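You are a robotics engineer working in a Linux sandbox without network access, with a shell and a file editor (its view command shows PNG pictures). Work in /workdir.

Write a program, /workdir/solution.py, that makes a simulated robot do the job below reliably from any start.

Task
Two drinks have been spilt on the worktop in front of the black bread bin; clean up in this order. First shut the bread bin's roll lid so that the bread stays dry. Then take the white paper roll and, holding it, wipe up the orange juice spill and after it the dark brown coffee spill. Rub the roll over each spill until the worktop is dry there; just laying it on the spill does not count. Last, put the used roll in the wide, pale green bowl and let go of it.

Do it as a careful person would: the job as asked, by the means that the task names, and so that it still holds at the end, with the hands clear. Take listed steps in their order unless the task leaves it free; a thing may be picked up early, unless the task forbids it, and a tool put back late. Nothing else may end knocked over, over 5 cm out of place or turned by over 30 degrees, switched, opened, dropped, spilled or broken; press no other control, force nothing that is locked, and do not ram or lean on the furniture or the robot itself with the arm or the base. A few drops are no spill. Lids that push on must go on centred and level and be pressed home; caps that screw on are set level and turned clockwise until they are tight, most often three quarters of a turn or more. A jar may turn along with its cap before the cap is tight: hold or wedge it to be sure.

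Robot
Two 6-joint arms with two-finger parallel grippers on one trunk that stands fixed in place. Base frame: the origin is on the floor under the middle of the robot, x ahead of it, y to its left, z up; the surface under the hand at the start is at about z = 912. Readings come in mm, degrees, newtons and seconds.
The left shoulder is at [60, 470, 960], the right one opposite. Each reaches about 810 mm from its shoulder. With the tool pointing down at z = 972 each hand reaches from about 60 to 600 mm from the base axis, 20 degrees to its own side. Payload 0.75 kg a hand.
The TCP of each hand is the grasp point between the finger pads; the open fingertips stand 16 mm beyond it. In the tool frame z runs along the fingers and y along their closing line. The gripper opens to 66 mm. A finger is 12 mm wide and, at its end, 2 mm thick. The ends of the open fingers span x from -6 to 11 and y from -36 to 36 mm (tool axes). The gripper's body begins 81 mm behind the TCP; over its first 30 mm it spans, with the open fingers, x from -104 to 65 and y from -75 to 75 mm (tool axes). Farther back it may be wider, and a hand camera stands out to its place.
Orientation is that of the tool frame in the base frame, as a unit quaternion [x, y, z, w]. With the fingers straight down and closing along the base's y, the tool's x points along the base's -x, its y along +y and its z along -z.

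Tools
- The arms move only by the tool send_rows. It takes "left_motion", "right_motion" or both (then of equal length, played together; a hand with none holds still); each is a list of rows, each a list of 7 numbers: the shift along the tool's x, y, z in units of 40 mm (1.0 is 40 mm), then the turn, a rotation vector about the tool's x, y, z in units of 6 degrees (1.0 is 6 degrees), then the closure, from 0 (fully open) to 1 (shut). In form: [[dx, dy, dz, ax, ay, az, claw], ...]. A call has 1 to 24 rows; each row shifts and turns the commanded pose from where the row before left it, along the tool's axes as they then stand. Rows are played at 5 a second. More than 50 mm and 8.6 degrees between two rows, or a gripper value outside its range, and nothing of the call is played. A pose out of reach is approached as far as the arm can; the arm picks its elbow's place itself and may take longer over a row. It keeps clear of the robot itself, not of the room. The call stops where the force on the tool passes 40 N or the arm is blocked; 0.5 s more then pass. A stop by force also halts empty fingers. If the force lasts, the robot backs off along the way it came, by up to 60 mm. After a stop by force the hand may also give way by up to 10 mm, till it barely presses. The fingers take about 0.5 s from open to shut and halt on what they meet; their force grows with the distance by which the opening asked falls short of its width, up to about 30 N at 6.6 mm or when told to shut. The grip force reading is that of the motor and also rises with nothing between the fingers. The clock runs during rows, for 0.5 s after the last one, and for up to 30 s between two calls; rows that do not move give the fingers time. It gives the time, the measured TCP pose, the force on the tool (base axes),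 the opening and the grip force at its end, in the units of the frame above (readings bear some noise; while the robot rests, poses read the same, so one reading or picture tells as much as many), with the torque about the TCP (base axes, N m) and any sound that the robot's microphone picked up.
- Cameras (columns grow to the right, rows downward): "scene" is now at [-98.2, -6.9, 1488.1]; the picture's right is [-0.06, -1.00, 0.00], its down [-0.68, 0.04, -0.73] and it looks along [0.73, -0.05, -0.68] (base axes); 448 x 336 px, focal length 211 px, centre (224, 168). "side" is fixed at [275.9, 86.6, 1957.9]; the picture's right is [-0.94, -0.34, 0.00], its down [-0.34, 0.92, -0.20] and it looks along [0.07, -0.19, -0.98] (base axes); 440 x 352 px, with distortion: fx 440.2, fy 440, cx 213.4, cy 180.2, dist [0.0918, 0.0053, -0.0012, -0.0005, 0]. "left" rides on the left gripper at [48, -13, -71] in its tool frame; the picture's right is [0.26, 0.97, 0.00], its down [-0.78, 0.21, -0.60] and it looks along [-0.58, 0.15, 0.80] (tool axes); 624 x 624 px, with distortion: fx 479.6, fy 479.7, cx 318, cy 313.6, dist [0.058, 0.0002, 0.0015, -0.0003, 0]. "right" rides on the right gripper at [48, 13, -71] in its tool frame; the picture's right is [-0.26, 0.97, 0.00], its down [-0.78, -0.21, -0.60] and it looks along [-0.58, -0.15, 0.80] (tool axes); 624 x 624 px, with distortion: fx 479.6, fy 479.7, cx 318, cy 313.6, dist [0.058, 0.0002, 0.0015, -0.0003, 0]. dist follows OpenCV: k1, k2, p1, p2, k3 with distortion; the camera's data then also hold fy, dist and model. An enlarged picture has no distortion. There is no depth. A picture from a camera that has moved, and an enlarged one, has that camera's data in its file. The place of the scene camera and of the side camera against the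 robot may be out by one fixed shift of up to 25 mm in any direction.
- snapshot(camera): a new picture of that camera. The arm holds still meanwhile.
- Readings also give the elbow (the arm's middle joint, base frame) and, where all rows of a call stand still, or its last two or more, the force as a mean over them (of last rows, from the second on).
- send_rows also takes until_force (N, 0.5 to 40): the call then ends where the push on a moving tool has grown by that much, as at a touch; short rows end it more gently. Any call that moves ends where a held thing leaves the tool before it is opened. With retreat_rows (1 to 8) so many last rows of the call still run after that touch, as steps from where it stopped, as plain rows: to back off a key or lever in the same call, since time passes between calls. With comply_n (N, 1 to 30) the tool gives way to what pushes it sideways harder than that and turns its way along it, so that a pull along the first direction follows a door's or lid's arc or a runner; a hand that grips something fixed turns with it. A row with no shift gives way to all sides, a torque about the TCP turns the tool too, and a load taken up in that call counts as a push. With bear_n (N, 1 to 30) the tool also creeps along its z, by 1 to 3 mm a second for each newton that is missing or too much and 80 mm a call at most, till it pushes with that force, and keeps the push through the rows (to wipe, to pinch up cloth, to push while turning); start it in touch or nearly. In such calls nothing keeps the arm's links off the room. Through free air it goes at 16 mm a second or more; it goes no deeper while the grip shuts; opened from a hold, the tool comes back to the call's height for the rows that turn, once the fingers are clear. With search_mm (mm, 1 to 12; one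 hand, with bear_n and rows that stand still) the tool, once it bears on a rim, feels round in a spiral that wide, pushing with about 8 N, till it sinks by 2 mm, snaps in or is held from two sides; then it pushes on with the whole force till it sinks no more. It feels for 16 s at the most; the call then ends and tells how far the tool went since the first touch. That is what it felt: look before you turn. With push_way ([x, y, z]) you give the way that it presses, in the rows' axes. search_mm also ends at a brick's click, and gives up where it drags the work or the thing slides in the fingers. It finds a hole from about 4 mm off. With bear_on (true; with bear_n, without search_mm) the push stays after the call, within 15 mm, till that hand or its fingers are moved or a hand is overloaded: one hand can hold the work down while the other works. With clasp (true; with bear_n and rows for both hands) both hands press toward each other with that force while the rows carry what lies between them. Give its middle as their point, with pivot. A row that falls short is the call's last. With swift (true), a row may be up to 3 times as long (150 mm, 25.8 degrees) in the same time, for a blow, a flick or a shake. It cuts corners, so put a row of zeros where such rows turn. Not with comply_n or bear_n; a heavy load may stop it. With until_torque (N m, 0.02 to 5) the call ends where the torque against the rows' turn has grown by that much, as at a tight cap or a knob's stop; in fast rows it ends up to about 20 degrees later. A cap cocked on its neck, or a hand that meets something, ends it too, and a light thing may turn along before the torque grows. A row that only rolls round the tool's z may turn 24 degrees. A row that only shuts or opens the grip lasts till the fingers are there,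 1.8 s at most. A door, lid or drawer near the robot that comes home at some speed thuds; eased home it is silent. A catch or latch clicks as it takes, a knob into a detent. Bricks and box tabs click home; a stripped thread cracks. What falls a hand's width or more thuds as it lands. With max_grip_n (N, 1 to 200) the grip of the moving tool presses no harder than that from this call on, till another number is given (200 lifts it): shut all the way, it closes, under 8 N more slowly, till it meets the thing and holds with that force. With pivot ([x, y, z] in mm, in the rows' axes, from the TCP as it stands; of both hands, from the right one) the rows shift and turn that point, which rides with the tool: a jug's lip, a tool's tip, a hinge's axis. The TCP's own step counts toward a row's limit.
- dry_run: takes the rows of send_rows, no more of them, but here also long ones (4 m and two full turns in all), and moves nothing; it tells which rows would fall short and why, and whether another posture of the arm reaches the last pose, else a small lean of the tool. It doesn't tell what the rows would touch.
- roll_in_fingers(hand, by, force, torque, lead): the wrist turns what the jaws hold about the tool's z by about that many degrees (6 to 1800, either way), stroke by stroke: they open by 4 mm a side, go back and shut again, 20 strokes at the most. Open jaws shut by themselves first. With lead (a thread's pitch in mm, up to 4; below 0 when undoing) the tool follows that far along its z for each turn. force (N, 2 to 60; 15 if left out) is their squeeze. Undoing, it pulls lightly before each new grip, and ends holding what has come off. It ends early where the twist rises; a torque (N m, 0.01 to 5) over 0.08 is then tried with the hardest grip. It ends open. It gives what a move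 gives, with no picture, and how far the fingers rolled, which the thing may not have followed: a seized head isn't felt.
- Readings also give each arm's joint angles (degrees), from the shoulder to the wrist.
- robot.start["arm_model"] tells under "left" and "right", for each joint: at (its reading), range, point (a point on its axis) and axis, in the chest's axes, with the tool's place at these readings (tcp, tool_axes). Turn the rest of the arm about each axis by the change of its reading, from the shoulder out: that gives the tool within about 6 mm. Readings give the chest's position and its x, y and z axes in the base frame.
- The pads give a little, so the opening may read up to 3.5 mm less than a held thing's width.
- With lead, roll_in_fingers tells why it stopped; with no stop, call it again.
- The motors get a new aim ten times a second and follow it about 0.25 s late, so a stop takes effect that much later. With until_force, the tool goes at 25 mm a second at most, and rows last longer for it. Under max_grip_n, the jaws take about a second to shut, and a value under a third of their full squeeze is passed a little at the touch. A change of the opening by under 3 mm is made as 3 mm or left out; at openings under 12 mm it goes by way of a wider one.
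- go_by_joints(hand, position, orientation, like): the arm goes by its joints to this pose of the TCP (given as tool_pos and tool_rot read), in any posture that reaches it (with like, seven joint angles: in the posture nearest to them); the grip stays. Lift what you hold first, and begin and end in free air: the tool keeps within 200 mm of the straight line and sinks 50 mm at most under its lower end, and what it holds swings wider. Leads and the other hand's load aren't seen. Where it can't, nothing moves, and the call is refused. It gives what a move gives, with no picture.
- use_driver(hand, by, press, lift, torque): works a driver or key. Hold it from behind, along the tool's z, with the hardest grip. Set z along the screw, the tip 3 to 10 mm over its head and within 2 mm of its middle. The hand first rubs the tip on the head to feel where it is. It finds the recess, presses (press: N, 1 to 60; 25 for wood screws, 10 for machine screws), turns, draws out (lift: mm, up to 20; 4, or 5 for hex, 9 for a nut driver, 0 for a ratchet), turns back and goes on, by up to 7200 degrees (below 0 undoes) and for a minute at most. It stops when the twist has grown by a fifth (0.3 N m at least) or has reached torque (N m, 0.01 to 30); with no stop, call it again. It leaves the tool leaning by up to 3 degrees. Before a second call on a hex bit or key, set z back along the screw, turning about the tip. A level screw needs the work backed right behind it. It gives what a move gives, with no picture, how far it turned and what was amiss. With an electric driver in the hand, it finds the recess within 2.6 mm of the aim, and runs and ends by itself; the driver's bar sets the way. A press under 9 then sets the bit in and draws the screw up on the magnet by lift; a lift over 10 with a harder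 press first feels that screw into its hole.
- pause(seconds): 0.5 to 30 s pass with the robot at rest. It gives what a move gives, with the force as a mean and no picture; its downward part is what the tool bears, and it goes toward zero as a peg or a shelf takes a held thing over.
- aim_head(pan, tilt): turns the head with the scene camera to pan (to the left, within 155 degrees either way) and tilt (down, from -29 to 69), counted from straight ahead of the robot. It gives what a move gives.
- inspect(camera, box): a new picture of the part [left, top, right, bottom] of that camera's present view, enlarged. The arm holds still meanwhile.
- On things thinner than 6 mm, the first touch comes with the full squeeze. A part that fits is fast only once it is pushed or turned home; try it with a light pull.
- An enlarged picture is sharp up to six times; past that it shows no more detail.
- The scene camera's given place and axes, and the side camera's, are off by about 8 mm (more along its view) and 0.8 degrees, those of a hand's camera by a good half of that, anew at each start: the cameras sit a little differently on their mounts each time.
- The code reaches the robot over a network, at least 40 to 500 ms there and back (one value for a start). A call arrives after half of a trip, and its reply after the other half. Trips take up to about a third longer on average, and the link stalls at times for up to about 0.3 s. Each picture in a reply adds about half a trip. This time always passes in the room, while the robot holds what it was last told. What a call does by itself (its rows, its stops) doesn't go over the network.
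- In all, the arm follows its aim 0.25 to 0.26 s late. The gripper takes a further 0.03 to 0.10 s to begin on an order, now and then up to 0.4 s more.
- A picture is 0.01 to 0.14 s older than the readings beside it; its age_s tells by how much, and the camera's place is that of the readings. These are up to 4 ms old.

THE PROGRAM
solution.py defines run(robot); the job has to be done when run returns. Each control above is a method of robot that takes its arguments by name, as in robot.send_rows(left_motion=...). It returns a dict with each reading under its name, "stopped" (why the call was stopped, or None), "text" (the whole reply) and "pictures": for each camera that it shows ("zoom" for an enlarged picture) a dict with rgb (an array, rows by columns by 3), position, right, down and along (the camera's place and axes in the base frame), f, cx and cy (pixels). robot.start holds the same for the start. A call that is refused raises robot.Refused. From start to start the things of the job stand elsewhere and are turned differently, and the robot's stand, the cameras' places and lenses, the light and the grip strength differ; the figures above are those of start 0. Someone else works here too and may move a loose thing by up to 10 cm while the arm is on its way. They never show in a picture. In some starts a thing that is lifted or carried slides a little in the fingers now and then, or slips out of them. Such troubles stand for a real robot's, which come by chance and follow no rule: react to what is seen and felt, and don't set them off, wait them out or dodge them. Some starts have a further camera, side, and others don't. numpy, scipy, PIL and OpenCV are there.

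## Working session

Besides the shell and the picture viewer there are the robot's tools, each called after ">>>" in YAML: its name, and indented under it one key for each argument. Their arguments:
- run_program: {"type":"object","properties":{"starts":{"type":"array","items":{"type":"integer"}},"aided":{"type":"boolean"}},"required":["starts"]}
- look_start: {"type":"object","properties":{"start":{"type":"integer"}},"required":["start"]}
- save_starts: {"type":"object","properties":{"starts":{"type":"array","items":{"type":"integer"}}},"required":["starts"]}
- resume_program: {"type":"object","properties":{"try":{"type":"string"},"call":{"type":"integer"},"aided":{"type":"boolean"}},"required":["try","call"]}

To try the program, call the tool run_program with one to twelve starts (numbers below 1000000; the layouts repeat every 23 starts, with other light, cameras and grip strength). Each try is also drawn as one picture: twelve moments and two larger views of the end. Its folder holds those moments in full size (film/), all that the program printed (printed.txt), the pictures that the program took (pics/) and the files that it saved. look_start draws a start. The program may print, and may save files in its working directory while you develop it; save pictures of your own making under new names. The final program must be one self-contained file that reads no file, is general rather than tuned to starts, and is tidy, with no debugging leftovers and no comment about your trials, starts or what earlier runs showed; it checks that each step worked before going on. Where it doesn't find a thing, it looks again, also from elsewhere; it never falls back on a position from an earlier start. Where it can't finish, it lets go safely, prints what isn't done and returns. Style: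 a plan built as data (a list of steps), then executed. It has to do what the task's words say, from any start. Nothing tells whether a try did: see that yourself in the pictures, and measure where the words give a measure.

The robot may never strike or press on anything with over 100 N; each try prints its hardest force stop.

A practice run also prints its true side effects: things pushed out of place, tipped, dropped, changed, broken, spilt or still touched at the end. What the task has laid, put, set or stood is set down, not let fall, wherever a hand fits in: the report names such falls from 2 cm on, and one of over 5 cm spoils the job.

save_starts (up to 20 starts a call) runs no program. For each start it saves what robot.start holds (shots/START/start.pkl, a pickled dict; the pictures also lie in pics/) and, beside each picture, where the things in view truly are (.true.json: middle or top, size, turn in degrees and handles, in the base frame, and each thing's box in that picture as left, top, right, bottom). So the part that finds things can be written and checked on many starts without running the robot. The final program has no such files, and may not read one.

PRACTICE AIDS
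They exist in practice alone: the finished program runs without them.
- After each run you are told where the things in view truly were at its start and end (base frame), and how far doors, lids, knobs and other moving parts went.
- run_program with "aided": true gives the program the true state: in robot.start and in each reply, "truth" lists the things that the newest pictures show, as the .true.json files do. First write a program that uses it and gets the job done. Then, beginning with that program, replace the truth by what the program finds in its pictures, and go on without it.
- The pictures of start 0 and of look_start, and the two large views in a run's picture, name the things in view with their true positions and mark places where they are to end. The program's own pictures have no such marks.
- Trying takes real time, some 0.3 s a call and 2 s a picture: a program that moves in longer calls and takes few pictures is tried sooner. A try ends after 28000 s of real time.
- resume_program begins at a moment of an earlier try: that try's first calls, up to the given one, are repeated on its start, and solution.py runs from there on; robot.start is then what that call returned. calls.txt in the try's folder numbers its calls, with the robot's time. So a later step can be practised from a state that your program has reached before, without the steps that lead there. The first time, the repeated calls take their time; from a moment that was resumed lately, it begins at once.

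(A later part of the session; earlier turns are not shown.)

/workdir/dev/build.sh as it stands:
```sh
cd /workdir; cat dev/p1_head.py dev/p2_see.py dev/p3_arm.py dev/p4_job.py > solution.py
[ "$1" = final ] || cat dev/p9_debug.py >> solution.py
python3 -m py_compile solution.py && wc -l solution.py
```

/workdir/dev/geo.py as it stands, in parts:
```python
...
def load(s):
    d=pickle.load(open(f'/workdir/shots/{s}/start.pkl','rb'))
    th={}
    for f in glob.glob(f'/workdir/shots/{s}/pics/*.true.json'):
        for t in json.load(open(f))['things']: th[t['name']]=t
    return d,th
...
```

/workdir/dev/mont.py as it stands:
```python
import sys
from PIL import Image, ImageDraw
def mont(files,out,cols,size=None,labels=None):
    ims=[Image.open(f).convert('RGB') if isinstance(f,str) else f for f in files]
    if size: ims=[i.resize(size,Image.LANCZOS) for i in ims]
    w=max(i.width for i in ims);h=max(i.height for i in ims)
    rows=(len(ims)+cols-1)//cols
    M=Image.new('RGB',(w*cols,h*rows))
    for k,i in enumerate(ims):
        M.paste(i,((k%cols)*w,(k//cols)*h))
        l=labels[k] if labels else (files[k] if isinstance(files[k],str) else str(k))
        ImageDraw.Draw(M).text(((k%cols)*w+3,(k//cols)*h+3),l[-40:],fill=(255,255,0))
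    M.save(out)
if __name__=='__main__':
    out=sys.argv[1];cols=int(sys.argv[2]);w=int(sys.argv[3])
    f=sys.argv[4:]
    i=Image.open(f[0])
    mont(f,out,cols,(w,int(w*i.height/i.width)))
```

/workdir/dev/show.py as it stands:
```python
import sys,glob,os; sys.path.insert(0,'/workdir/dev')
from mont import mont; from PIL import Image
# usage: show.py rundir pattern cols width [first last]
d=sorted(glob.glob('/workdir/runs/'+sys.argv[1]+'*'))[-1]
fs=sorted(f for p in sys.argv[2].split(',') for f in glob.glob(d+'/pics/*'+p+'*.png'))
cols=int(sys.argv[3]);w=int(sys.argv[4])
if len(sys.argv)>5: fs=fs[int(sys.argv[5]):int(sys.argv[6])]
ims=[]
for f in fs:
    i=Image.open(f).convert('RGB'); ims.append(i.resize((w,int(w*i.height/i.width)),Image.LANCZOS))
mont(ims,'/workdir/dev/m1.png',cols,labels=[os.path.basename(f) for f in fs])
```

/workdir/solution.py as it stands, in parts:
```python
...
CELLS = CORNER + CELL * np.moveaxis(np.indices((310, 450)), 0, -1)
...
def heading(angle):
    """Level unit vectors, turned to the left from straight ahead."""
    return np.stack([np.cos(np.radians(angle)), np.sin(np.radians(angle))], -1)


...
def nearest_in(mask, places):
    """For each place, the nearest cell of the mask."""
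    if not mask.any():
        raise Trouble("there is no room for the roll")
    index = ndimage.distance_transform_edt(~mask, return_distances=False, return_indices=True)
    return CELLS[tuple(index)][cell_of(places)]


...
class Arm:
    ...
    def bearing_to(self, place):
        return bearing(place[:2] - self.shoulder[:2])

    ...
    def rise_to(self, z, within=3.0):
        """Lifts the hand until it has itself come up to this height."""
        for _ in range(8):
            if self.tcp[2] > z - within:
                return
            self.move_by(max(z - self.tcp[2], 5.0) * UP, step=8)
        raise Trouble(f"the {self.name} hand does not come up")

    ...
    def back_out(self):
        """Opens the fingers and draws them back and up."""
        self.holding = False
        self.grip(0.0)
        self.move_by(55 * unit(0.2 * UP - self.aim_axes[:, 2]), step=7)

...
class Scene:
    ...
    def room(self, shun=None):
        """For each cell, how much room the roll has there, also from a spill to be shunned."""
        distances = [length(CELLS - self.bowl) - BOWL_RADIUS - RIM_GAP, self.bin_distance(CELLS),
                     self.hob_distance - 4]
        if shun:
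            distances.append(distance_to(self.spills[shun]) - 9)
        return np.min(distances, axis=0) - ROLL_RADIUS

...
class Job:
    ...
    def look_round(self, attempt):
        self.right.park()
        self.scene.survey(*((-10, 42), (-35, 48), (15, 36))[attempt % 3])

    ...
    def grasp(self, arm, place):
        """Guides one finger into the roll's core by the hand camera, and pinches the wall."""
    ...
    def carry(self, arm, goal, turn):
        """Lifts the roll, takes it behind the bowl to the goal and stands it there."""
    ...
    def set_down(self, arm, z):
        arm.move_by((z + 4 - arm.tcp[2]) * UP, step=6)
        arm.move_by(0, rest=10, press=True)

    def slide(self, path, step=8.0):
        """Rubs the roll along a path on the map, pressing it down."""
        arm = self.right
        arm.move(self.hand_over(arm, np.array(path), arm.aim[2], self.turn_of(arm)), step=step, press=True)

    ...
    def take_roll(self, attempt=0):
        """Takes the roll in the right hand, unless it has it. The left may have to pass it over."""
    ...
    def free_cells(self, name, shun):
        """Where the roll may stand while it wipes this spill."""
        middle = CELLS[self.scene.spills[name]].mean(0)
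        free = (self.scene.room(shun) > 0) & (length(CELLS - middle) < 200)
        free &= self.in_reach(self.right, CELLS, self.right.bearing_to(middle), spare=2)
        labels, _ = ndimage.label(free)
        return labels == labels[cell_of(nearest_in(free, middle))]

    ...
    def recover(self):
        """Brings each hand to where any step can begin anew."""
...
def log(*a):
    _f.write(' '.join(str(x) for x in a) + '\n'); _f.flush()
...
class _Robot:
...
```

```bash
cd /workdir; for s in 0 2 3 4 7; do echo == $s; grep -E "^REC|fit_core|fit_fingers|core is|does not" runs/015_start$s/log.txt | cut -c1-150; done; python3 - <<'E'
import pickle,sys; sys.path.insert(0,'dev')
from mont import mont; from PIL import Image
ims=[];lab=[]
for s in (0,3,4,7):
    D=pickle.load(open(f'runs/015_start{s}/data.pkl','rb'))
    for t in ('grasp','carried','down','rub','rubL7'):
        ims.append(Image.fromarray(D[t]['pic']['rgb']).resize((336,252))); lab.append(f"{s} {t} {D[t]['truth']['tilt']}")
mont(ims,'dev/m1.png',5,labels=lab)
E
```

```text
== 0
< fit_fingers [ 0.9 -7.  -0. ] 
< fit_core [364.5  66.5 998. ]
< fit_fingers [ 1.4 -6.7  0.9] 
< fit_core [ 358.5   64.  1004. ]
< fit_fingers [ 1.1 -6.5  0.8] 
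< fit_core [ 358.    63.  1005.5]
REC grasp [359.0, 63.0, 963.0] tilt 1 yaw -165.0 tcp [ 387.    49.6 1001.7] gap 35.6 roterr [-1.   0.8 -0.1]
REC lift [365.0, 76.0, 994.0] tilt 17 yaw -174.0 tcp [ 387.4   49.8 1031.2] gap 30.2 roterr [-1.3  0.8 -0.3]
REC carried [477.0, -283.0, 1007.0] tilt 16 yaw 153.0 tcp [ 480.  -315.8 1046.5] gap 30.2 roterr [-0.9  2.3  0.3]
REC L7 [478.0, -291.0, 1002.0] tilt 17 yaw 154.0 tcp [ 480.5 -318.3 1046.9] gap 30.2 roterr [-0.8  2.3  0.1]
REC R7 [476.0, -280.0, 1014.0] tilt 18 yaw 152.0 tcp [ 478.5 -316.9 1047.9] gap 30.2 roterr [-0.8  1.8  0.3]
REC F7 [469.0, -288.0, 1015.0] tilt 11 yaw 154.0 tcp [ 475.7 -320.6 1055.8] gap 30.2 roterr [-0.3  0.9 -0. ]
REC B7 [483.0, -285.0, 1009.0] tilt 23 yaw 151.0 tcp [ 480.2 -317.  1046.7] gap 30.2 roterr [-1.1  2.2  0.1]
REC zero [473.0, -288.0, 1017.0] tilt 18 yaw 152.0 tcp [ 474.8 -320.2 1056.5] gap 30.2 roterr [-0.5  0.8 -0.1]
REC down [477.0, -286.0, 975.0] tilt 18 yaw 152.0 tcp [ 477.7 -317.9 1014.2] gap 29.9 roterr [-0.2 -0.2 -0.2]
REC rub [497.0, -286.0, 979.0] tilt 27 yaw 149.0 tcp [ 494.2 -322.  1010.2] gap 28.4 roterr [ 0.4 -0.9 -0.7]
REC dL7 [496.0, -281.0, 979.0] tilt 26 yaw 150.0 tcp [ 494.5 -314.2 1014.3] gap 28.8 roterr [ 1.6 -0.7 -0.8]
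REC rubL7 [490.0, -291.0, 979.0] tilt 26 yaw 151.0 tcp [ 488.3 -324.1 1015.1] gap 28.8 roterr [ 0.2 -0.7 -0. ]
== 2
< fit_fingers [-3.5 -4.  -8.2] 
< fit_core [ 369.    63.  1020.5]
< fit_fingers [-2.8 -3.4 -7.5] 
< fit_core [ 364.    59.  1019.5]
< fit_fingers [-3.1 -4.  -7.8] 
< fit_core [ 363.5   59.  1019.5]
REC grasp [370.0, 58.0, 964.0] tilt 1 yaw 169.0 tcp [ 392.9   45.9 1016.4] gap 31.5 roterr [-1.   0.7 -0.3]
REC lift [371.0, 59.0, 993.0] tilt 2 yaw 168.0 tcp [ 393.4   46.8 1046.2] gap 30.9 roterr [-1.4  0.7 -0.4]
== 3
< fit_fingers [-9.   2.6 -7.4] 
< fit_core [494.5  39.5 998. ]
< fit_fingers [-9.9  6.1  1.9] 
< fit_core [ 495.5   39.  1000.5]
< fit_fingers [-6.3  3.5 -4.5] 
< fit_core [ 494.   39. 1003.]
< fit_fingers [-3.7 -3.9 -7.4] 
< fit_core [ 474.     4.  1013.5]
< fit_fingers [-5.4 -2.5 -1.8] 
< fit_core [ 471.     4.  1015.5]
< fit_fingers [-6.6 -1.8  0.2] 
< fit_core [ 474.5   11.  1010.5]
< fit_fingers [-6.5 -2.   0.7] 
< fit_core [ 474.5   10.5 1010.5]
REC grasp [480.0, 11.0, 965.0] tilt 3 yaw 46.0 tcp [ 502.9   -8.6 1007.1] gap 33.1 roterr [-0.9  0.8 -0.1]
REC lift [487.0, 22.0, 995.0] tilt 16 yaw 39.0 tcp [ 502.1   -7.9 1037.1] gap 28.7 roterr [-1.2  0.9  0.1]
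REC carried [528.0, -286.0, 1009.0] tilt 16 yaw 16.0 tcp [ 530.9 -319.5 1051.7] gap 28.7 roterr [-0.9  2.7  0.2]
REC L7 [530.0, -292.0, 1003.0] tilt 17 yaw 18.0 tcp [ 531.3 -320.4 1050.3] gap 28.7 roterr [-0.7  2.6 -0.3]
REC R7 [524.0, -282.0, 1017.0] tilt 18 yaw 14.0 tcp [ 527.4 -320.2 1053.9] gap 28.7 roterr [-1.   2.  -0.1]
REC F7 [519.0, -289.0, 1020.0] tilt 10 yaw 16.0 tcp [ 525.8 -322.2 1063.6] gap 28.7 roterr [-0.4  1.3 -0. ]
REC B7 [534.0, -285.0, 1010.0] tilt 23 yaw 15.0 tcp [ 530.2 -319.3 1051.3] gap 28.4 roterr [-1.3  2.3 -0.1]
REC zero [524.0, -288.0, 1020.0] tilt 17 yaw 16.0 tcp [ 524.9 -322.  1062.9] gap 28.4 roterr [-0.7  1.1 -0.1]
REC down [529.0, -288.0, 975.0] tilt 18 yaw 15.0 tcp [ 528.6 -320.9 1017.1] gap 28.4 roterr [-0.4  0.2 -0.4]
REC rub [546.0, -290.0, 977.0] tilt 22 yaw 14.0 tcp [ 544.2 -325.1 1015.7] gap 28.4 roterr [ 0.2 -0.9 -0.5]
REC dL7 [547.0, -284.0, 977.0] tilt 22 yaw 15.0 tcp [ 544.5 -315.7 1019.3] gap 28.4 roterr [ 1.6 -0.4 -0.7]
REC rubL7 [541.0, -296.0, 975.0] tilt 21 yaw 17.0 tcp [ 539.3 -326.1 1019.8] gap 28.4 roterr [-0.2 -0.6 -0.2]
== 4
< fit_fingers [-3.   0.6  5.4] 
< fit_core [ 397.5   -7.  1010.5]
< fit_fingers [-2.9  0.4  5.9] 
the roll's core is not where it was
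< fit_fingers [-2.8  0.2  4.3] 
< fit_core [ 449.   -75.  1009.5]
< fit_fingers [-3.2 -0.1  5.1] 
< fit_core [ 445.5  -74.  1010. ]
< fit_fingers [-2.9  0.3  5.5] 
< fit_core [ 444.  -75. 1012.]
REC grasp [452.0, -73.0, 965.0] tilt 2 yaw 143.0 tcp [ 470.7  -94.8 1009.1] gap 33.0 roterr [-0.5  0.8  0.1]
REC lift [458.0, -65.0, 994.0] tilt 14 yaw 137.0 tcp [ 471.   -94.7 1036.6] gap 28.3 roterr [-1.6  1.4 -0. ]
REC carried [481.0, -335.0, 1013.0] tilt 14 yaw 114.0 tcp [ 480.  -369.1 1056.3] gap 28.3 roterr [-0.7  2.1  0.3]
REC L7 [481.0, -342.0, 1008.0] tilt 14 yaw 114.0 tcp [ 479.5 -370.6 1056.1] gap 28.3 roterr [-0.5  2.4  0.1]
REC R7 [477.0, -331.0, 1020.0] tilt 17 yaw 113.0 tcp [ 476.7 -370.6 1057.1] gap 28.3 roterr [-0.5  2.2  0.2]
REC F7 [471.0, -338.0, 1021.0] tilt 8 yaw 114.0 tcp [ 474.9 -372.8 1065.2] gap 28.3 roterr [-0.3  0.8 -0. ]
REC B7 [485.0, -335.0, 1015.0] tilt 21 yaw 113.0 tcp [ 479.3 -369.8 1056.9] gap 28.1 roterr [-0.7  2.4  0. ]
REC zero [477.0, -337.0, 1023.0] tilt 15 yaw 114.0 tcp [ 475.1 -372.2 1065.3] gap 28.1 roterr [-0.3  0.9  0.2]
REC down [481.0, -337.0, 974.0] tilt 16 yaw 113.0 tcp [ 478.5 -371.8 1016.3] gap 28.1 roterr [ 0.1 -0.5 -0.1]
REC rub [496.0, -339.0, 976.0] tilt 19 yaw 114.0 tcp [ 492.7 -375.7 1014.4] gap 28.1 roterr [ 0.1 -1.  -0.3]
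REC dL7 [498.0, -335.0, 975.0] tilt 18 yaw 113.0 tcp [ 493.9 -366.6 1018.2] gap 28.3 roterr [ 1.9 -0.8 -0.8]
REC rubL7 [492.0, -345.0, 975.0] tilt 19 yaw 114.0 tcp [ 488.  -377.2 1018.7] gap 28.3 roterr [-0.3 -0.6 -0. ]
== 7
< fit_fingers [ 2.5  4.8 -9.9] 
< fit_core [ 418.5   -7.5 1013.5]
< fit_fingers [-2.1  0.9 -2.2] 
< fit_core [ 429.5   -2.5 1009.5]
< fit_fingers [-2.   0.9 -2. ] 
< fit_core [ 429.   -4. 1011.]
REC grasp [431.0, 5.0, 964.0] tilt 3 yaw 85.0 tcp [ 458.2  -22.1 1006.7] gap 32.8 roterr [-0.9  0.8  0. ]
REC lift [433.0, 6.0, 996.0] tilt 3 yaw 85.0 tcp [ 459.2  -21.4 1038. ] gap 32.0 roterr [-1.2  0.8 -0. ]
REC carried [474.0, -345.0, 999.0] tilt 3 yaw 55.0 tcp [ 485.5 -377.8 1041.5] gap 32.0 roterr [-0.8  2.4  0.5]
REC L7 [476.0, -350.0, 996.0] tilt 4 yaw 55.0 tcp [ 484.7 -379.2 1041.4] gap 32.0 roterr [-0.4  2.2  0. ]
REC R7 [470.0, -342.0, 1004.0] tilt 9 yaw 54.0 tcp [ 482.1 -378.9 1043.5] gap 32.0 roterr [-0.6  2.   0.3]
REC F7 [466.0, -349.0, 1008.0] tilt 6 yaw 54.0 tcp [ 479.9 -381.  1051. ] gap 32.0 roterr [-0.5  0.7  0.1]
REC B7 [478.0, -344.0, 1000.0] tilt 7 yaw 55.0 tcp [ 483.9 -378.4 1042.1] gap 32.0 roterr [-1.   2.3  0. ]
REC zero [471.0, -347.0, 1008.0] tilt 3 yaw 54.0 tcp [ 479.8 -380.3 1050.7] gap 32.0 roterr [-0.3  0.8 -0.1]
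REC down [474.0, -345.0, 965.0] tilt 3 yaw 54.0 tcp [ 482.8 -379.2 1007.8] gap 31.6 roterr [ 0.1 -0.1 -0.2]
REC rub [495.0, -347.0, 969.0] tilt 10 yaw 57.0 tcp [ 499.2 -383.8 1009.6] gap 31.2 roterr [-0.2 -0.8 -0.3]
REC dL7 [499.0, -343.0, 970.0] tilt 11 yaw 58.0 tcp [ 500.7 -377.4 1012.3] gap 30.8 roterr [ 1.2 -0.5 -0.9]
REC rubL7 [496.0, -349.0, 975.0] tilt 19 yaw 59.0 tcp [ 493.4 -385.7 1013.8] gap 29.6 roterr [-0.4 -0.8 -0.1]
```

View /workdir/dev/m1.png

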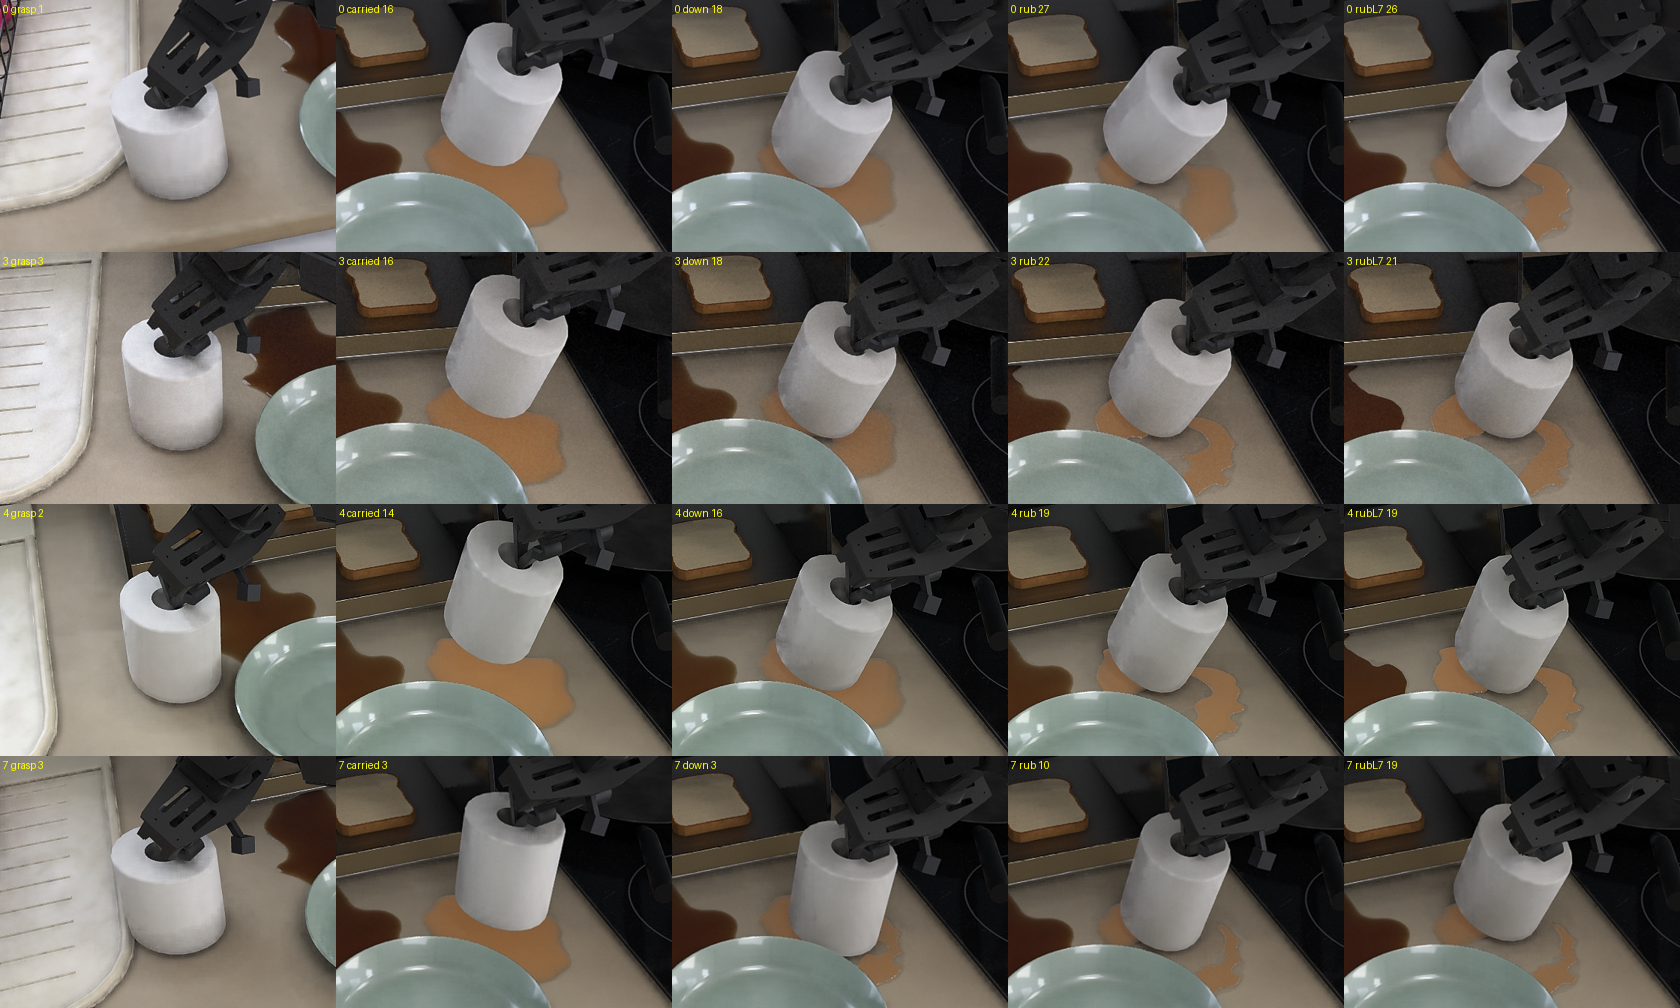

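```bash
cd /workdir; for r in 006_start1 007_start1; do sed -n '/^def run/,$p' runs/$r/solution.py | cut -c1-200 | head -40; grep -E "gap" runs/$r/log.txt | sed 's/ J .*//' | cut -c1-170 | head -14; done
```

```text
def run(robot):
    a=Arm(robot); sc=robot.start['pictures']['scene']
    lid=truth(robot.start,'bread bin roll'); piv=np.array(lid['pivot']); h=np.array(lid['handles'][0])
    roll=np.array(truth(robot.start,'toilet roll')['centre'])+[0,0,50]
    R=tool_R(18,62,0)
    def tcp(ang,rad,R=R): 
        return piv+[-rad*np.cos(np.radians(ang)),-10,rad*np.sin(np.radians(ang))]-R@[2.5,0,16]
    a.go([([400,-260,1170],tool_R(18,50,0)),(tcp(66,175)-R[:,2]*40,R)],tag='pre',claw=1)
    a.go([(tcp(66,175),R),(tcp(66,152),R)],tag='pre3',step=6)
    for ang in (56,46,36,26,20,16,12):
        r=a.go([(tcp(ang,154),R)],step=5,tag='arc%d'%ang); print(extra(r))
    s=robot.snapshot(camera='right'); print(tr(s,'bread bin roll'))
    a.go([(a.p+[-60,0,120],R)],tag='away')
    az=50; R=tool_R(az,35,0)
    fin=roll-R@[2.5,33,16-23]-np.array([R[0,2],R[1,2],0])/np.sin(np.radians(35))*1.5
    a.go([(fin-R[:,2]*130,R)],claw=0,tag='pre'); robot.snapshot(camera='right')
    for back in (80,45):
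        a.go([(fin-R[:,2]*back,R)],tag='pre',step=10); settle(a,fin-R[:,2]*back,R); robot.snapshot(camera='right')
    zoom_at(robot,sc,roll,120)
pre t 4.4 cmd [ 697.9 -199.9 1130.4] err [-2.1 -1.3  0. ] rot err [0.2 0.5 0.1] F [-23.6, -10.3, -10.1] gap 0.0 25.6
pre3 t 7.2 cmd [ 740.9 -189.  1090.6] err [-1.6  0.6  5. ] rot err [0.4 0.3 0.3] F [-12.9, -5.3, 0.2] gap 0.0 25.9
arc56 t 9.1 cmd [ 716.6 -189.  1079.4] err [ 0.2 -0.1 -4.6] rot err [-0.   0.8 -0.1] F [1.0, 0.6, 4.9] gap 0.0 26.1
arc46 t 10.9 cmd [ 695.7 -189.  1062.5] err [  3.7  -1.8 -10.7] rot err [-0.2  1.2 -0.3] F [20.0, 8.9, 6.9] gap 0.0 25.5
arc36 t 12.7 cmd [ 678.1 -189.  1042.2] err [  3.5  -1.6 -15.6] rot err [-0.4  1.7 -0.5] F [17.2, 9.9, 2.9] gap 0.0 25.8
arc26 t 14.6 cmd [ 664.3 -189.  1019.2] err [  3.8  -0.7 -21.9] rot err [-0.7  2.1 -0.5] F [20.1, 11.0, -1.8] gap 0.0 25.5
arc20 t 16.0 cmd [ 658.  -189.  1004.4] err [  2.4  -1.2 -19.2] rot err [-0.6  1.8 -0.6] F [17.5, 9.2, -3.4] gap 0.0 26.0
arc16 t 17.2 cmd [ 654.6 -189.   994.2] err [ 3.2 -1.2 -8.8] rot err [-0.   0.8 -0.3] F [13.7, 10.0, -0.5] gap 0.0 26.0
arc12 t 18.4 cmd [ 652.  -189.   983.7] err [ 3.3 -0.1  2. ] rot err [ 0.3 -0.1 -0.2] F [11.2, 8.1, 3.6] gap 0.0 25.3
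away t 20.3 cmd [ 592.  -189.  1103.7] err [  3.7   0.4 -21.7] rot err [-0.9  2.  -0.3] F [1.7, 0.3, -7.3] gap 0.0 25.4
pre t 22.8 cmd [ 390.3  -54.8 1114.2] err [ 0.9 -3.5  0.2] rot err [-0.1 -0.3 -0.4] F [-10.0, -13.6, -9.1] gap 65.7 0.1
pre t 24.8 cmd [ 408.7  -32.9 1073.2] err [-1.9 -2.9  1. ] rot err [-0.6  0.1 -0. ] F [-9.7, -12.8, -6.2] gap 65.7 0.0
settle t 25.6 cmd [ 410.6  -29.9 1072.3] err [-1.4 -2.3  1.7] rot err [-0.4 -0.1  0. ] F [-10.6, -13.1, -6.7] gap 65.7 0.1
pre t 27.3 cmd [ 421.6  -17.5 1044.6] err [-2.8 -1.6  0.6] rot err [-0.6  0.2  0.1] F [-10.9, -13.9, -4.2] gap 65.7 0.0
def run(robot):
    a=Arm(robot); sc=pickle.load(open('/workdir/shots/1/start.pkl','rb'))['pictures']['scene']
    R=tool_R(50,35,0); a.R=R; a.p=np.array([424.4,-15.9,1043.9])
    roll=np.array([415.9,16,1010.4])
    fin=roll-R@[1.25,33,16-23]-np.array([R[0,2],R[1,2],0])/np.sin(np.radians(35))*1.5
    settle(a,fin-R[:,2]*35,R,tol=1.5); robot.snapshot(camera='right')
    a.go([(a.p+R[:,2]*35,R)],step=5,tag='in'); settle(a,fin,R,n=2); r=robot.snapshot(camera='right'); print(tr(r,'toilet roll'))
    a.go([(a.p,R)]*5,claw=1,tag='close'); r=robot.snapshot(camera='right'); print(tr(r,'toilet roll'))
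    zoom_at(robot,sc,roll,120)
    a.go([(a.p+[0,0,80],R)],step=10,tag='lift'); r=robot.snapshot(camera='right'); print(tr(r,'toilet roll'))
    zoom_at(robot,sc,roll,150)
    R2=tool_R(25,35,0)
    off=np.array([0,33,0.])
    def at(x,y,z,R): return np.array([x,y,z+fin[2]-912])-R@[0,33,0]
    a.go([(at(550,-300,912+80,R2),R2)],step=15,tag='over');r=robot.snapshot(camera='right'); print(tr(r,'toilet roll'))
    a.go([(at(550,-300,912+20,R2),R2)],step=10,tag='down')
    down=fl(R2.T@[0,0,-1])
    r=a.go([(a.p,R2)]*10,tag='bear',bear_n=3,push_way=down); print(extra(r))
    r=zoom_at(robot,sc,[530,-230,912],200); print(tr(r,'toilet roll')); robot.snapshot(camera='right')
    p0=a.p.copy()
    r=a.go([(p0+[0,-50,0],R2),(p0,R2)],step=8,tag='rub',bear_n=3,push_way=down); print(extra(r))
    r=zoom_at(robot,sc,[530,-230,912],200); print(tr(r,'toilet roll'))
    r=a.go([(p0+[0,-50,0],R2),(p0+[-50,-50,0],R2)],step=8,tag='rub',bear_n=3,push_way=down); print(extra(r))
    r=zoom_at(robot,sc,[530,-230,912],200); print(tr(r,'toilet roll')); robot.snapshot(camera='right')
    a.go([(a.p+[0,0,100],R2),(a.p+[-30,-100,150],R2)],step=15,tag='up')
    r=zoom_at(robot,sc,[530,-230,912],200); print(tr(r,'toilet roll')); robot.snapshot(camera='right')
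settle t 29.5 cmd [ 431.7  -17.1 1032.9] err [-1.4 -0.   6.8] rot err [ 0.1 -0.4 -0. ] F [0.5, 1.9, 5.9] gap 65.7 0.1
settle t 30.4 cmd [ 431.9  -17.9 1027.2] err [-0.9  0.4  6.4] rot err [-0.1 -0.4 -0.1] F [1.3, 2.5, 6.7] gap 65.7 0.1
in t 32.8 cmd [444.8  -2.5 998.5] err [ 0.7 -2.5  8.1] rot err [ 0.3 -0.3 -0.5] F [-9.7, -12.6, 1.4] gap 65.4 0.0
settle t 33.6 cmd [442.8   0.  997.3] err [ 2.1 -2.3  8.8] rot err [ 0.7 -0.3 -0.6] F [-0.9, -2.8, 5.0] gap 65.4 0.0
close t 35.8 cmd [442.8   0.  997.3] err [-1.6  2.8 12.6] rot err [ 1.5 -0.3 -0.5] F [-3.9, -5.0, 5.3] gap 30.7 32.1
lift t 38.4 cmd [ 442.8    0.  1077.3] err [-1.6 -1.3 -1.8] rot err [-0.3  0.1  0. ] F [-14.8, -18.9, -11.0] gap 30.2 33.1
over t 44.2 cmd [ 563.9 -329.9 1085.4] err [  1.6   1.7 -15.4] rot err [-0.2  1.5  0.1] F [6.0, 2.9, -4.6] gap 30.2 32.8
down t 46.5 cmd [ 563.9 -329.9 1025.4] err [-0.7  0.1 -2.4] rot err [0.  0.3 0.1] F [7.6, 1.7, 4.9] gap 30.2 33.1
bear t 49.1 cmd [ 563.9 -329.9 1025.4] err [  0.6   0.3 -15.1] rot err [ 0.7 -0.9 -0.2] F [-4.5, -1.6, 4.2] gap 30.7 32.8
rub t 52.9 cmd [ 563.9 -329.9 1025.4] err [ -1.   -4.8 -16. ] rot err [ 0.7 -0.8 -0.6] F [-10.7, -7.2, 6.5] gap 30.5 33.1
rub t 56.5 cmd [ 513.9 -379.9 1025.4] err [  3.3  -0.6 -16.9] rot err [ 1.1  0.  -0.8] F [14.7, 0.8, 7.4] gap 30.4 33.2
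up t 60.5 cmd [ 483.9 -479.9 1175.4] err [  3.7  -1.4 -35. ] rot err [ 0.8  2.  -0. ] F [2.5, 0.5, -9.2] gap 30.2 33.1
```

```bash
cd /workdir; cat > dev/x2.py <<'E'
def run(robot):
    global HOLD_TILT,HOLD_DEPTH
    r=_Robot(robot); j=Job(r); s=j.scene; a=j.right
    def tr():
        rep=robot.aim_head(pan=-15,tilt=45)
        return [x for x in rep['truth'] if x['name']=='toilet roll'][0]
    def rec(tag):
        t=tr(); return f"{tag} tilt {t['tilt']} z {t['centre'][2]:.0f} tcpz {a.tcp[2]} gap {a.gap} |"
    j.look_round(0); HOLD_TILT,HOLD_DEPTH=30,15
    for k in range(3):
        try:
            if k: j.recover()
            j.take_roll(); break
        except Trouble as e: log(e)
    out=rec('first')
    middle=CELLS[s.spills['juice']].mean(0); turn=a.bearing_to(middle)
    goal=nearest_in(j.free_cells('juice','coffee')&(s.room('coffee')>30),middle)
    j.carry(a,goal,turn); log('REC',out,rec('down'))
    for HOLD_TILT,HOLD_DEPTH in ((35,11),(35,15),(35,19),(28,13),(28,17),(28,21),(28,25),(20,17),(20,23),(20,29),(10,25),(10,35)):
        try:
            a.rise_to(a.tcp[2]+1.5,within=0); a.back_out()
            place=np.array(tr()['centre'][:2])-j.offset
            j.grasp(a,place); out=rec('grasp'); a.rise_to(j.stand_z+20); out+=rec('lift')
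            j.set_down(a,j.stand_z); out+=rec('down')
            j.slide(goal+22*heading(np.arange(0,1081,20))); out+=rec('rub')
            j.slide(np.tile([goal+22*heading(turn),goal-22*heading(turn)],(5,1))); out+=rec('fore')
            j.slide(np.vstack([np.tile([goal+22*heading(turn+90),goal-22*heading(turn+90)],(5,1)),goal])); out+=rec('side')
            log('REC',HOLD_TILT,HOLD_DEPTH,out)
        except Trouble as e: log('REC',HOLD_TILT,HOLD_DEPTH,e)
E
bash dev/build.sh; cat dev/x2.py >> solution.py
```

```text
1064 solution.py
```

>>> run_program:
  starts: [0,4]
  aided: true

```text
start 0: the program ran to its end; ended at 269 s after 179 calls; force stops 0; side effects: toilet roll4 is still touched; picture: runs/016_start0/film.png
truly, at the start (base frame, mm): bread bin roll middle [772.0, -175.0, 1076.0], turned to 48.0 degrees (shut 0.0, open 68.0); toilet roll middle [354.0, 58.0, 962.0], turned -164.0 degrees; pasta bowl4 top [340.0, -170.0, 919.0], turned 0.0 degrees; checked tea towel middle [368.0, 390.0, 982.0], its own corners [[377.0, 264.0, 931.0], [393.0, 476.0, 920.0], [349.0, 515.0, 969.0], [361.0, 284.0, 941.0]], 25% lying open; pasta bowl middle [340.0, -170.0, 935.0], turned 0.0 degrees; food tub middle [485.0, 463.0, 978.0], turned 0.0 degrees; food tub middle [485.0, 465.0, 961.0], turned 0.0 degrees; glass middle [538.0, 303.0, 978.0], turned 0.0 degrees; dish rack middle [577.0, 395.0, 976.0], turned 0.0 degrees; mixing bowl middle [650.0, 467.0, 983.0], turned 0.0 degrees; dish brush middle [677.0, 645.0, 1030.0], turned 1.0 degrees; bowl middle [650.0, 322.0, 964.0], turned 0.0 degrees
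truly, at the end (base frame, mm): bread bin roll middle [772.0, -175.0, 1076.0], turned to 48.0 degrees (shut 0.0, open 68.0); toilet roll middle [471.0, -295.0, 971.0], turned 138.0 degrees; pasta bowl4 top [339.0, -170.0, 919.0], turned -1.0 degrees; pasta bowl middle [339.0, -170.0, 935.0], turned -1.0 degrees; checked tea towel middle [368.0, 390.0, 982.0], its own corners [[377.0, 264.0, 931.0], [393.0, 476.0, 920.0], [349.0, 515.0, 969.0], [361.0, 284.0, 941.0]], 25% lying open; large frying pan middle [592.0, -530.0, 954.0], turned 154.0 degrees; slice of bread middle [739.0, -235.0, 925.0]; food tub middle [485.0, 463.0, 978.0], turned 0.0 degrees; food tub middle [485.0, 465.0, 961.0], turned 0.0 degrees; washing machine start button middle [249.0, -344.0, 776.0], slid to -0.0 (shut 0.0, open 2.0); washing machine power button middle [249.0, -289.0, 776.0], slid to -0.0 (shut 0.0, open 2.0); bread bin middle [739.0, -175.0, 1005.0], turned -90.0 degrees; glass middle [538.0, 303.0, 978.0], turned 0.0 degrees; slice of bread middle [739.0, -95.0, 925.0]; oven function knob middle [268.0, -550.0, 788.0], turned to 0.0 degrees (shut 0.0, open 270.0); dish rack middle [577.0, 395.0, 976.0], turned 0.0 degrees
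truly, parts that move: bread bin roll turns from 0 (shut) to 68 (open) degrees: 48 at the start, 48 to 48 on the way, 48 at the end; oven function knob turns from 0 (shut) to 270 (open) degrees: 0 at the start, 0 to 0 on the way, 0 at the end; washing machine start button slides from 0 (shut) to 2 (open) mm: -0 at the start, -0 to -0 on the way, -0 at the end; washing machine program dial turns from 0 (shut) to 315 (open) degrees: -0 at the start, -0 to -0 on the way, -0 at the end; washing machine soap drawer slides from 0 (shut) to 200 (open) mm: 0 at the start, 0 to 0 on the way, 0 at the end; washing machine power button slides from 0 (shut) to 2 (open) mm: -0 at the start, -0 to -0 on the way, -0 at the end; right wall socket switch turns from -7 (shut) to 7 (open) degrees: 7 at the start, 7 to 7 on the way, 7 at the end; left wall socket switch turns from -7 (shut) to 7 (open) degrees: 7 at the start, 7 to 7 on the way, 7 at the end

start 4: the program ran to its end; ended at 261 s after 177 calls; force stops 0; side effects: toilet roll4 is still touched; picture: runs/016_start4/film.png
truly, at the start (base frame, mm): bread bin roll middle [772.0, -225.0, 1076.0], turned to 48.0 degrees (shut 0.0, open 68.0); toilet roll middle [394.0, -9.0, 962.0], turned 149.0 degrees; pasta bowl4 top [340.0, -220.0, 919.0], turned 0.0 degrees; checked tea towel middle [368.0, 340.0, 982.0], its own corners [[377.0, 214.0, 931.0], [393.0, 426.0, 920.0], [349.0, 465.0, 969.0], [361.0, 234.0, 941.0]], 25% lying open; pasta bowl middle [340.0, -220.0, 935.0], turned 0.0 degrees; food tub middle [485.0, 413.0, 978.0], turned 0.0 degrees; food tub middle [485.0, 415.0, 961.0], turned 0.0 degrees; glass middle [538.0, 253.0, 978.0], turned 0.0 degrees; dish rack middle [577.0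, 345.0, 976.0], turned 0.0 degrees; dish brush middle [677.0, 595.0, 1030.0], turned 1.0 degrees; mixing bowl middle [650.0, 417.0, 983.0], turned 0.0 degrees; washing machine power button middle [249.0, -339.0, 776.0], slid to -0.0 (shut 0.0, open 2.0); washing machine start button middle [249.0, -394.0, 776.0], slid to -0.0 (shut 0.0, open 2.0); bottle brush middle [720.0, 553.0, 1032.0], turned 0.0 degrees
truly, at the end (base frame, mm): bread bin roll middle [772.0, -225.0, 1076.0], turned to 48.0 degrees (shut 0.0, open 68.0); toilet roll middle [472.0, -347.0, 962.0], turned 95.0 degrees; pasta bowl4 top [340.0, -220.0, 919.0], turned 0.0 degrees; pasta bowl middle [340.0, -220.0, 935.0], turned 0.0 degrees; checked tea towel middle [368.0, 340.0, 982.0], its own corners [[377.0, 214.0, 931.0], [393.0, 426.0, 920.0], [349.0, 465.0, 969.0], [361.0, 234.0, 941.0]], 25% lying open; large frying pan middle [592.0, -580.0, 954.0], turned 154.0 degrees; food tub middle [485.0, 413.0, 978.0], turned 0.0 degrees; food tub middle [485.0, 415.0, 961.0], turned 0.0 degrees; slice of bread middle [739.0, -285.0, 925.0]; washing machine start button middle [249.0, -394.0, 776.0], slid to -0.0 (shut 0.0, open 2.0); washing machine power button middle [249.0, -339.0, 776.0], slid to -0.0 (shut 0.0, open 2.0); bread bin middle [739.0, -225.0, 1005.0], turned -90.0 degrees; oven function knob middle [268.0, -600.0, 788.0], turned to 0.0 degrees (shut 0.0, open 270.0); slice of bread middle [739.0, -145.0, 925.0]; glass middle [538.0, 253.0, 978.0], turned 0.0 degrees; dish rack middle [577.0, 345.0, 976.0], turned 0.0 degrees
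truly, parts that move: bread bin roll turns from 0 (shut) to 68 (open) degrees: 48 at the start, 48 to 48 on the way, 48 at the end; washing machine power button slides from 0 (shut) to 2 (open) mm: -0 at the start, -0 to -0 on the way, -0 at the end; washing machine start button slides from 0 (shut) to 2 (open) mm: -0 at the start, -0 to -0 on the way, -0 at the end; oven function knob turns from 0 (shut) to 270 (open) degrees: 0 at the start, 0 to 0 on the way, 0 at the end; washing machine program dial turns from 0 (shut) to 315 (open) degrees: -0 at the start, -0 to -0 on the way, -0 at the end; washing machine soap drawer slides from 0 (shut) to 200 (open) mm: 0 at the start, 0 to 0 on the way, 0 at the end
```

```bash
cd /workdir; for s in 0 4; do echo == $s; grep -E "^REC" runs/016_start$s/log.txt | sed 's/tilt //g; s/tcpz //g; s/gap /g/g' | cut -c1-250; done
```

```text
== 0
REC first 2 z 964 1007.9 g31.3 | down 7 z 968 1013.1 g29.5 |
REC 35 11 the roll's core is not where it was
REC 35 15 the roll's core is not where it was
REC 35 19 the roll's core is not where it was
REC 28 13 the roll's core is not where it was
REC 28 17 the roll's core is not where it was
REC 28 21 the roll's core is not where it was
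REC 28 25 the roll's core is not where it was
REC 20 17 the roll's core is not where it was
REC 20 23 the roll's core is not where it was
REC 20 29 the roll's core is not where it was
REC 10 25 grasp 3 z 964 999.6 g29.5 |lift 3 z 986 1020.7 g29.2 |down 3 z 964 999.6 g28.8 |rub 2 z 964 999.2 g28.8 |fore 3 z 964 999.2 g28.8 |side 2 z 964 998.9 g29.2 |
REC 10 35 grasp 5 z 966 990.3 g31.7 |lift 5 z 986 1008.9 g30.6 |down 8 z 968 991.1 g29.5 |rub 11 z 970 992.5 g34.6 |fore 11 z 970 992.7 g34.6 |side 11 z 971 992.9 g33.5 |
== 4
REC first 5 z 966 1012.0 g29.6 | down 4 z 966 1013.5 g28.1 |
REC 35 11 grasp 1 z 963 1018.5 g28.3 |lift 2 z 985 1039.9 g28.1 |down 1 z 963 1018.1 g27.9 |rub 1 z 962 1017.3 g27.9 |fore 1 z 962 1016.9 g27.9 |side 1 z 962 1016.1 g27.9 |
REC 35 15 grasp 4 z 965 1016.2 g29.6 |lift 3 z 984 1034.4 g29.4 |down 4 z 964 1015.8 g29.2 |rub 1 z 962 1014.4 g29.6 |fore 1 z 963 1013.9 g29.6 |side 1 z 962 1013.3 g29.6 |
REC 35 19 the roll's core is not where it was
REC 28 13 the roll's core is not where it was
REC 28 17 the roll's core is not where it was
REC 28 21 the roll's core is not where it was
REC 28 25 the roll's core is not where it was
REC 20 17 the roll's core is not where it was
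REC 20 23 the roll's core is not where it was
REC 20 29 the roll's core is not where it was
REC 10 25 the roll's core is not where it was
REC 10 35 the roll's core is not where it was
```

```bash
cd /workdir; grep -n -A22 "REC first" runs/016_start0/log.txt | cut -c1-170; python3 dev/show.py 016_start0 right 6 270 4 16; cp dev/m1.png dev/m2.png;  python3 dev/show.py 016_start4 right 6 270 9 21; python3 -c "
from PIL import Image
a=Image.open('/workdir/dev/m2.png');b=Image.open('/workdir/dev/m1.png');m=Image.new('RGB',(a.width,a.height+b.height));m.paste(a,(0,0));m.paste(b,(0,a.height));m.save('/workdir/dev/m1.png')"
```

```text
45:REC first tilt 2 z 964 tcpz 1007.9 gap 31.3 | down tilt 7 z 968 tcpz 1013.1 gap 29.5 |
46-   30 r 1  t 40.7 tcp [481.1, -324.3, 1013.1] aim [ 480.  -324.2 1034. ] F [-4.1, -1.0, -1.8] gap 29.2  
47-   31 r 1  t 41.5 tcp [478.5, -325.0, 1012.6] aim [ 480.  -324.2 1039. ] F [-9.4, -3.8, -8.5] gap 29.2  
48-   32 r 1  t 42.3 tcp [479.0, -324.6, 1017.2] aim [ 480.  -324.2 1044. ] F [-8.8, -2.7, -8.2] gap 29.2  
49-   33 r 4  t 43.9 tcp [479.3, -324.6, 1018.0] aim [ 480.  -324.2 1044. ] F [-5.4, -2.6, -7.1] gap 65.9  
50-   34 r 8  t 46.2 tcp [459.6, -330.3, 1062.3] aim [ 458.3 -332.7 1093.8] F [0.5, 0.6, -10.7] gap 65.9  
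51-> grasp right [ 492.  -307.5]
52-   35 r 5  t 48.9 tcp [421.1, -340.3, 1094.0] aim [ 420.3 -338.3 1106.9] F [3.2, -1.3, 6.7] gap 65.9  
53-   36 snapshot right [('bread ', [772.0, -175.0, 1076.0], 48.0, None), ('toilet', [474.0, -289.0, 962.0], 0, 156.0), ('pasta ', [340.0, -170.0, 935.0], 0, 0.0)]
54-< fit_fingers [ 0.4 -6.   0.9] 
55-< fit_core [ 482.  -290.  1002.5]
56-   37 r 6  t 51.3 tcp [457.0, -327.8, 1050.2] aim [ 458.  -328.7 1065.3] F [-2.4, -0.9, 4.1] gap 65.9  
57-   38 snapshot right [('bread ', [772.0, -175.0, 1076.0], 48.0, None), ('toilet', [539.0, -286.0, 962.0], 0, 156.0), ('pasta ', [340.0, -170.0, 935.0], 0, 0.0)]
58-< fit_fingers [ 0.4 -6.5  0.6] 
59-REC 35 11 the roll's core is not where it was
60-   39 r 1  t 52.5 tcp [456.4, -328.0, 1049.2] aim [ 458.  -328.7 1070.3] F [-12.2, -3.2, -8.3] gap 65.9  
61-   40 r 1  t 53.3 tcp [456.9, -328.1, 1053.6] aim [ 458.  -328.7 1075.3] F [-11.7, -2.6, -8.0] gap 65.9  
62-   41 r 4  t 54.7 tcp [457.3, -328.0, 1054.3] aim [ 458.  -328.7 1075.3] F [-9.4, -2.8, -6.8] gap 65.9  
63-   42 r 8  t 56.9 tcp [435.8, -336.5, 1092.8] aim [ 432.  -336.  1123.2] F [0.2, 0.4, -10.8] gap 65.9  
64-> grasp right [ 557.  -304.5]
65-   43 r 4  t 59.4 tcp [485.9, -332.9, 1091.8] aim [ 485.7 -332.6 1103.6] F [2.1, 0.2, 7.7] gap 65.9  
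66-   44 snapshot right [('bread ', [772.0, -175.0, 1076.0], 48.0, None), ('toilet', [539.0, -286.0, 962.0], 0, 156.0), ('pasta ', [340.0, -170.0, 935.0], 0, 0.0)]
67-< fit_fingers [ 0.6 -6.4  0.5] 
```

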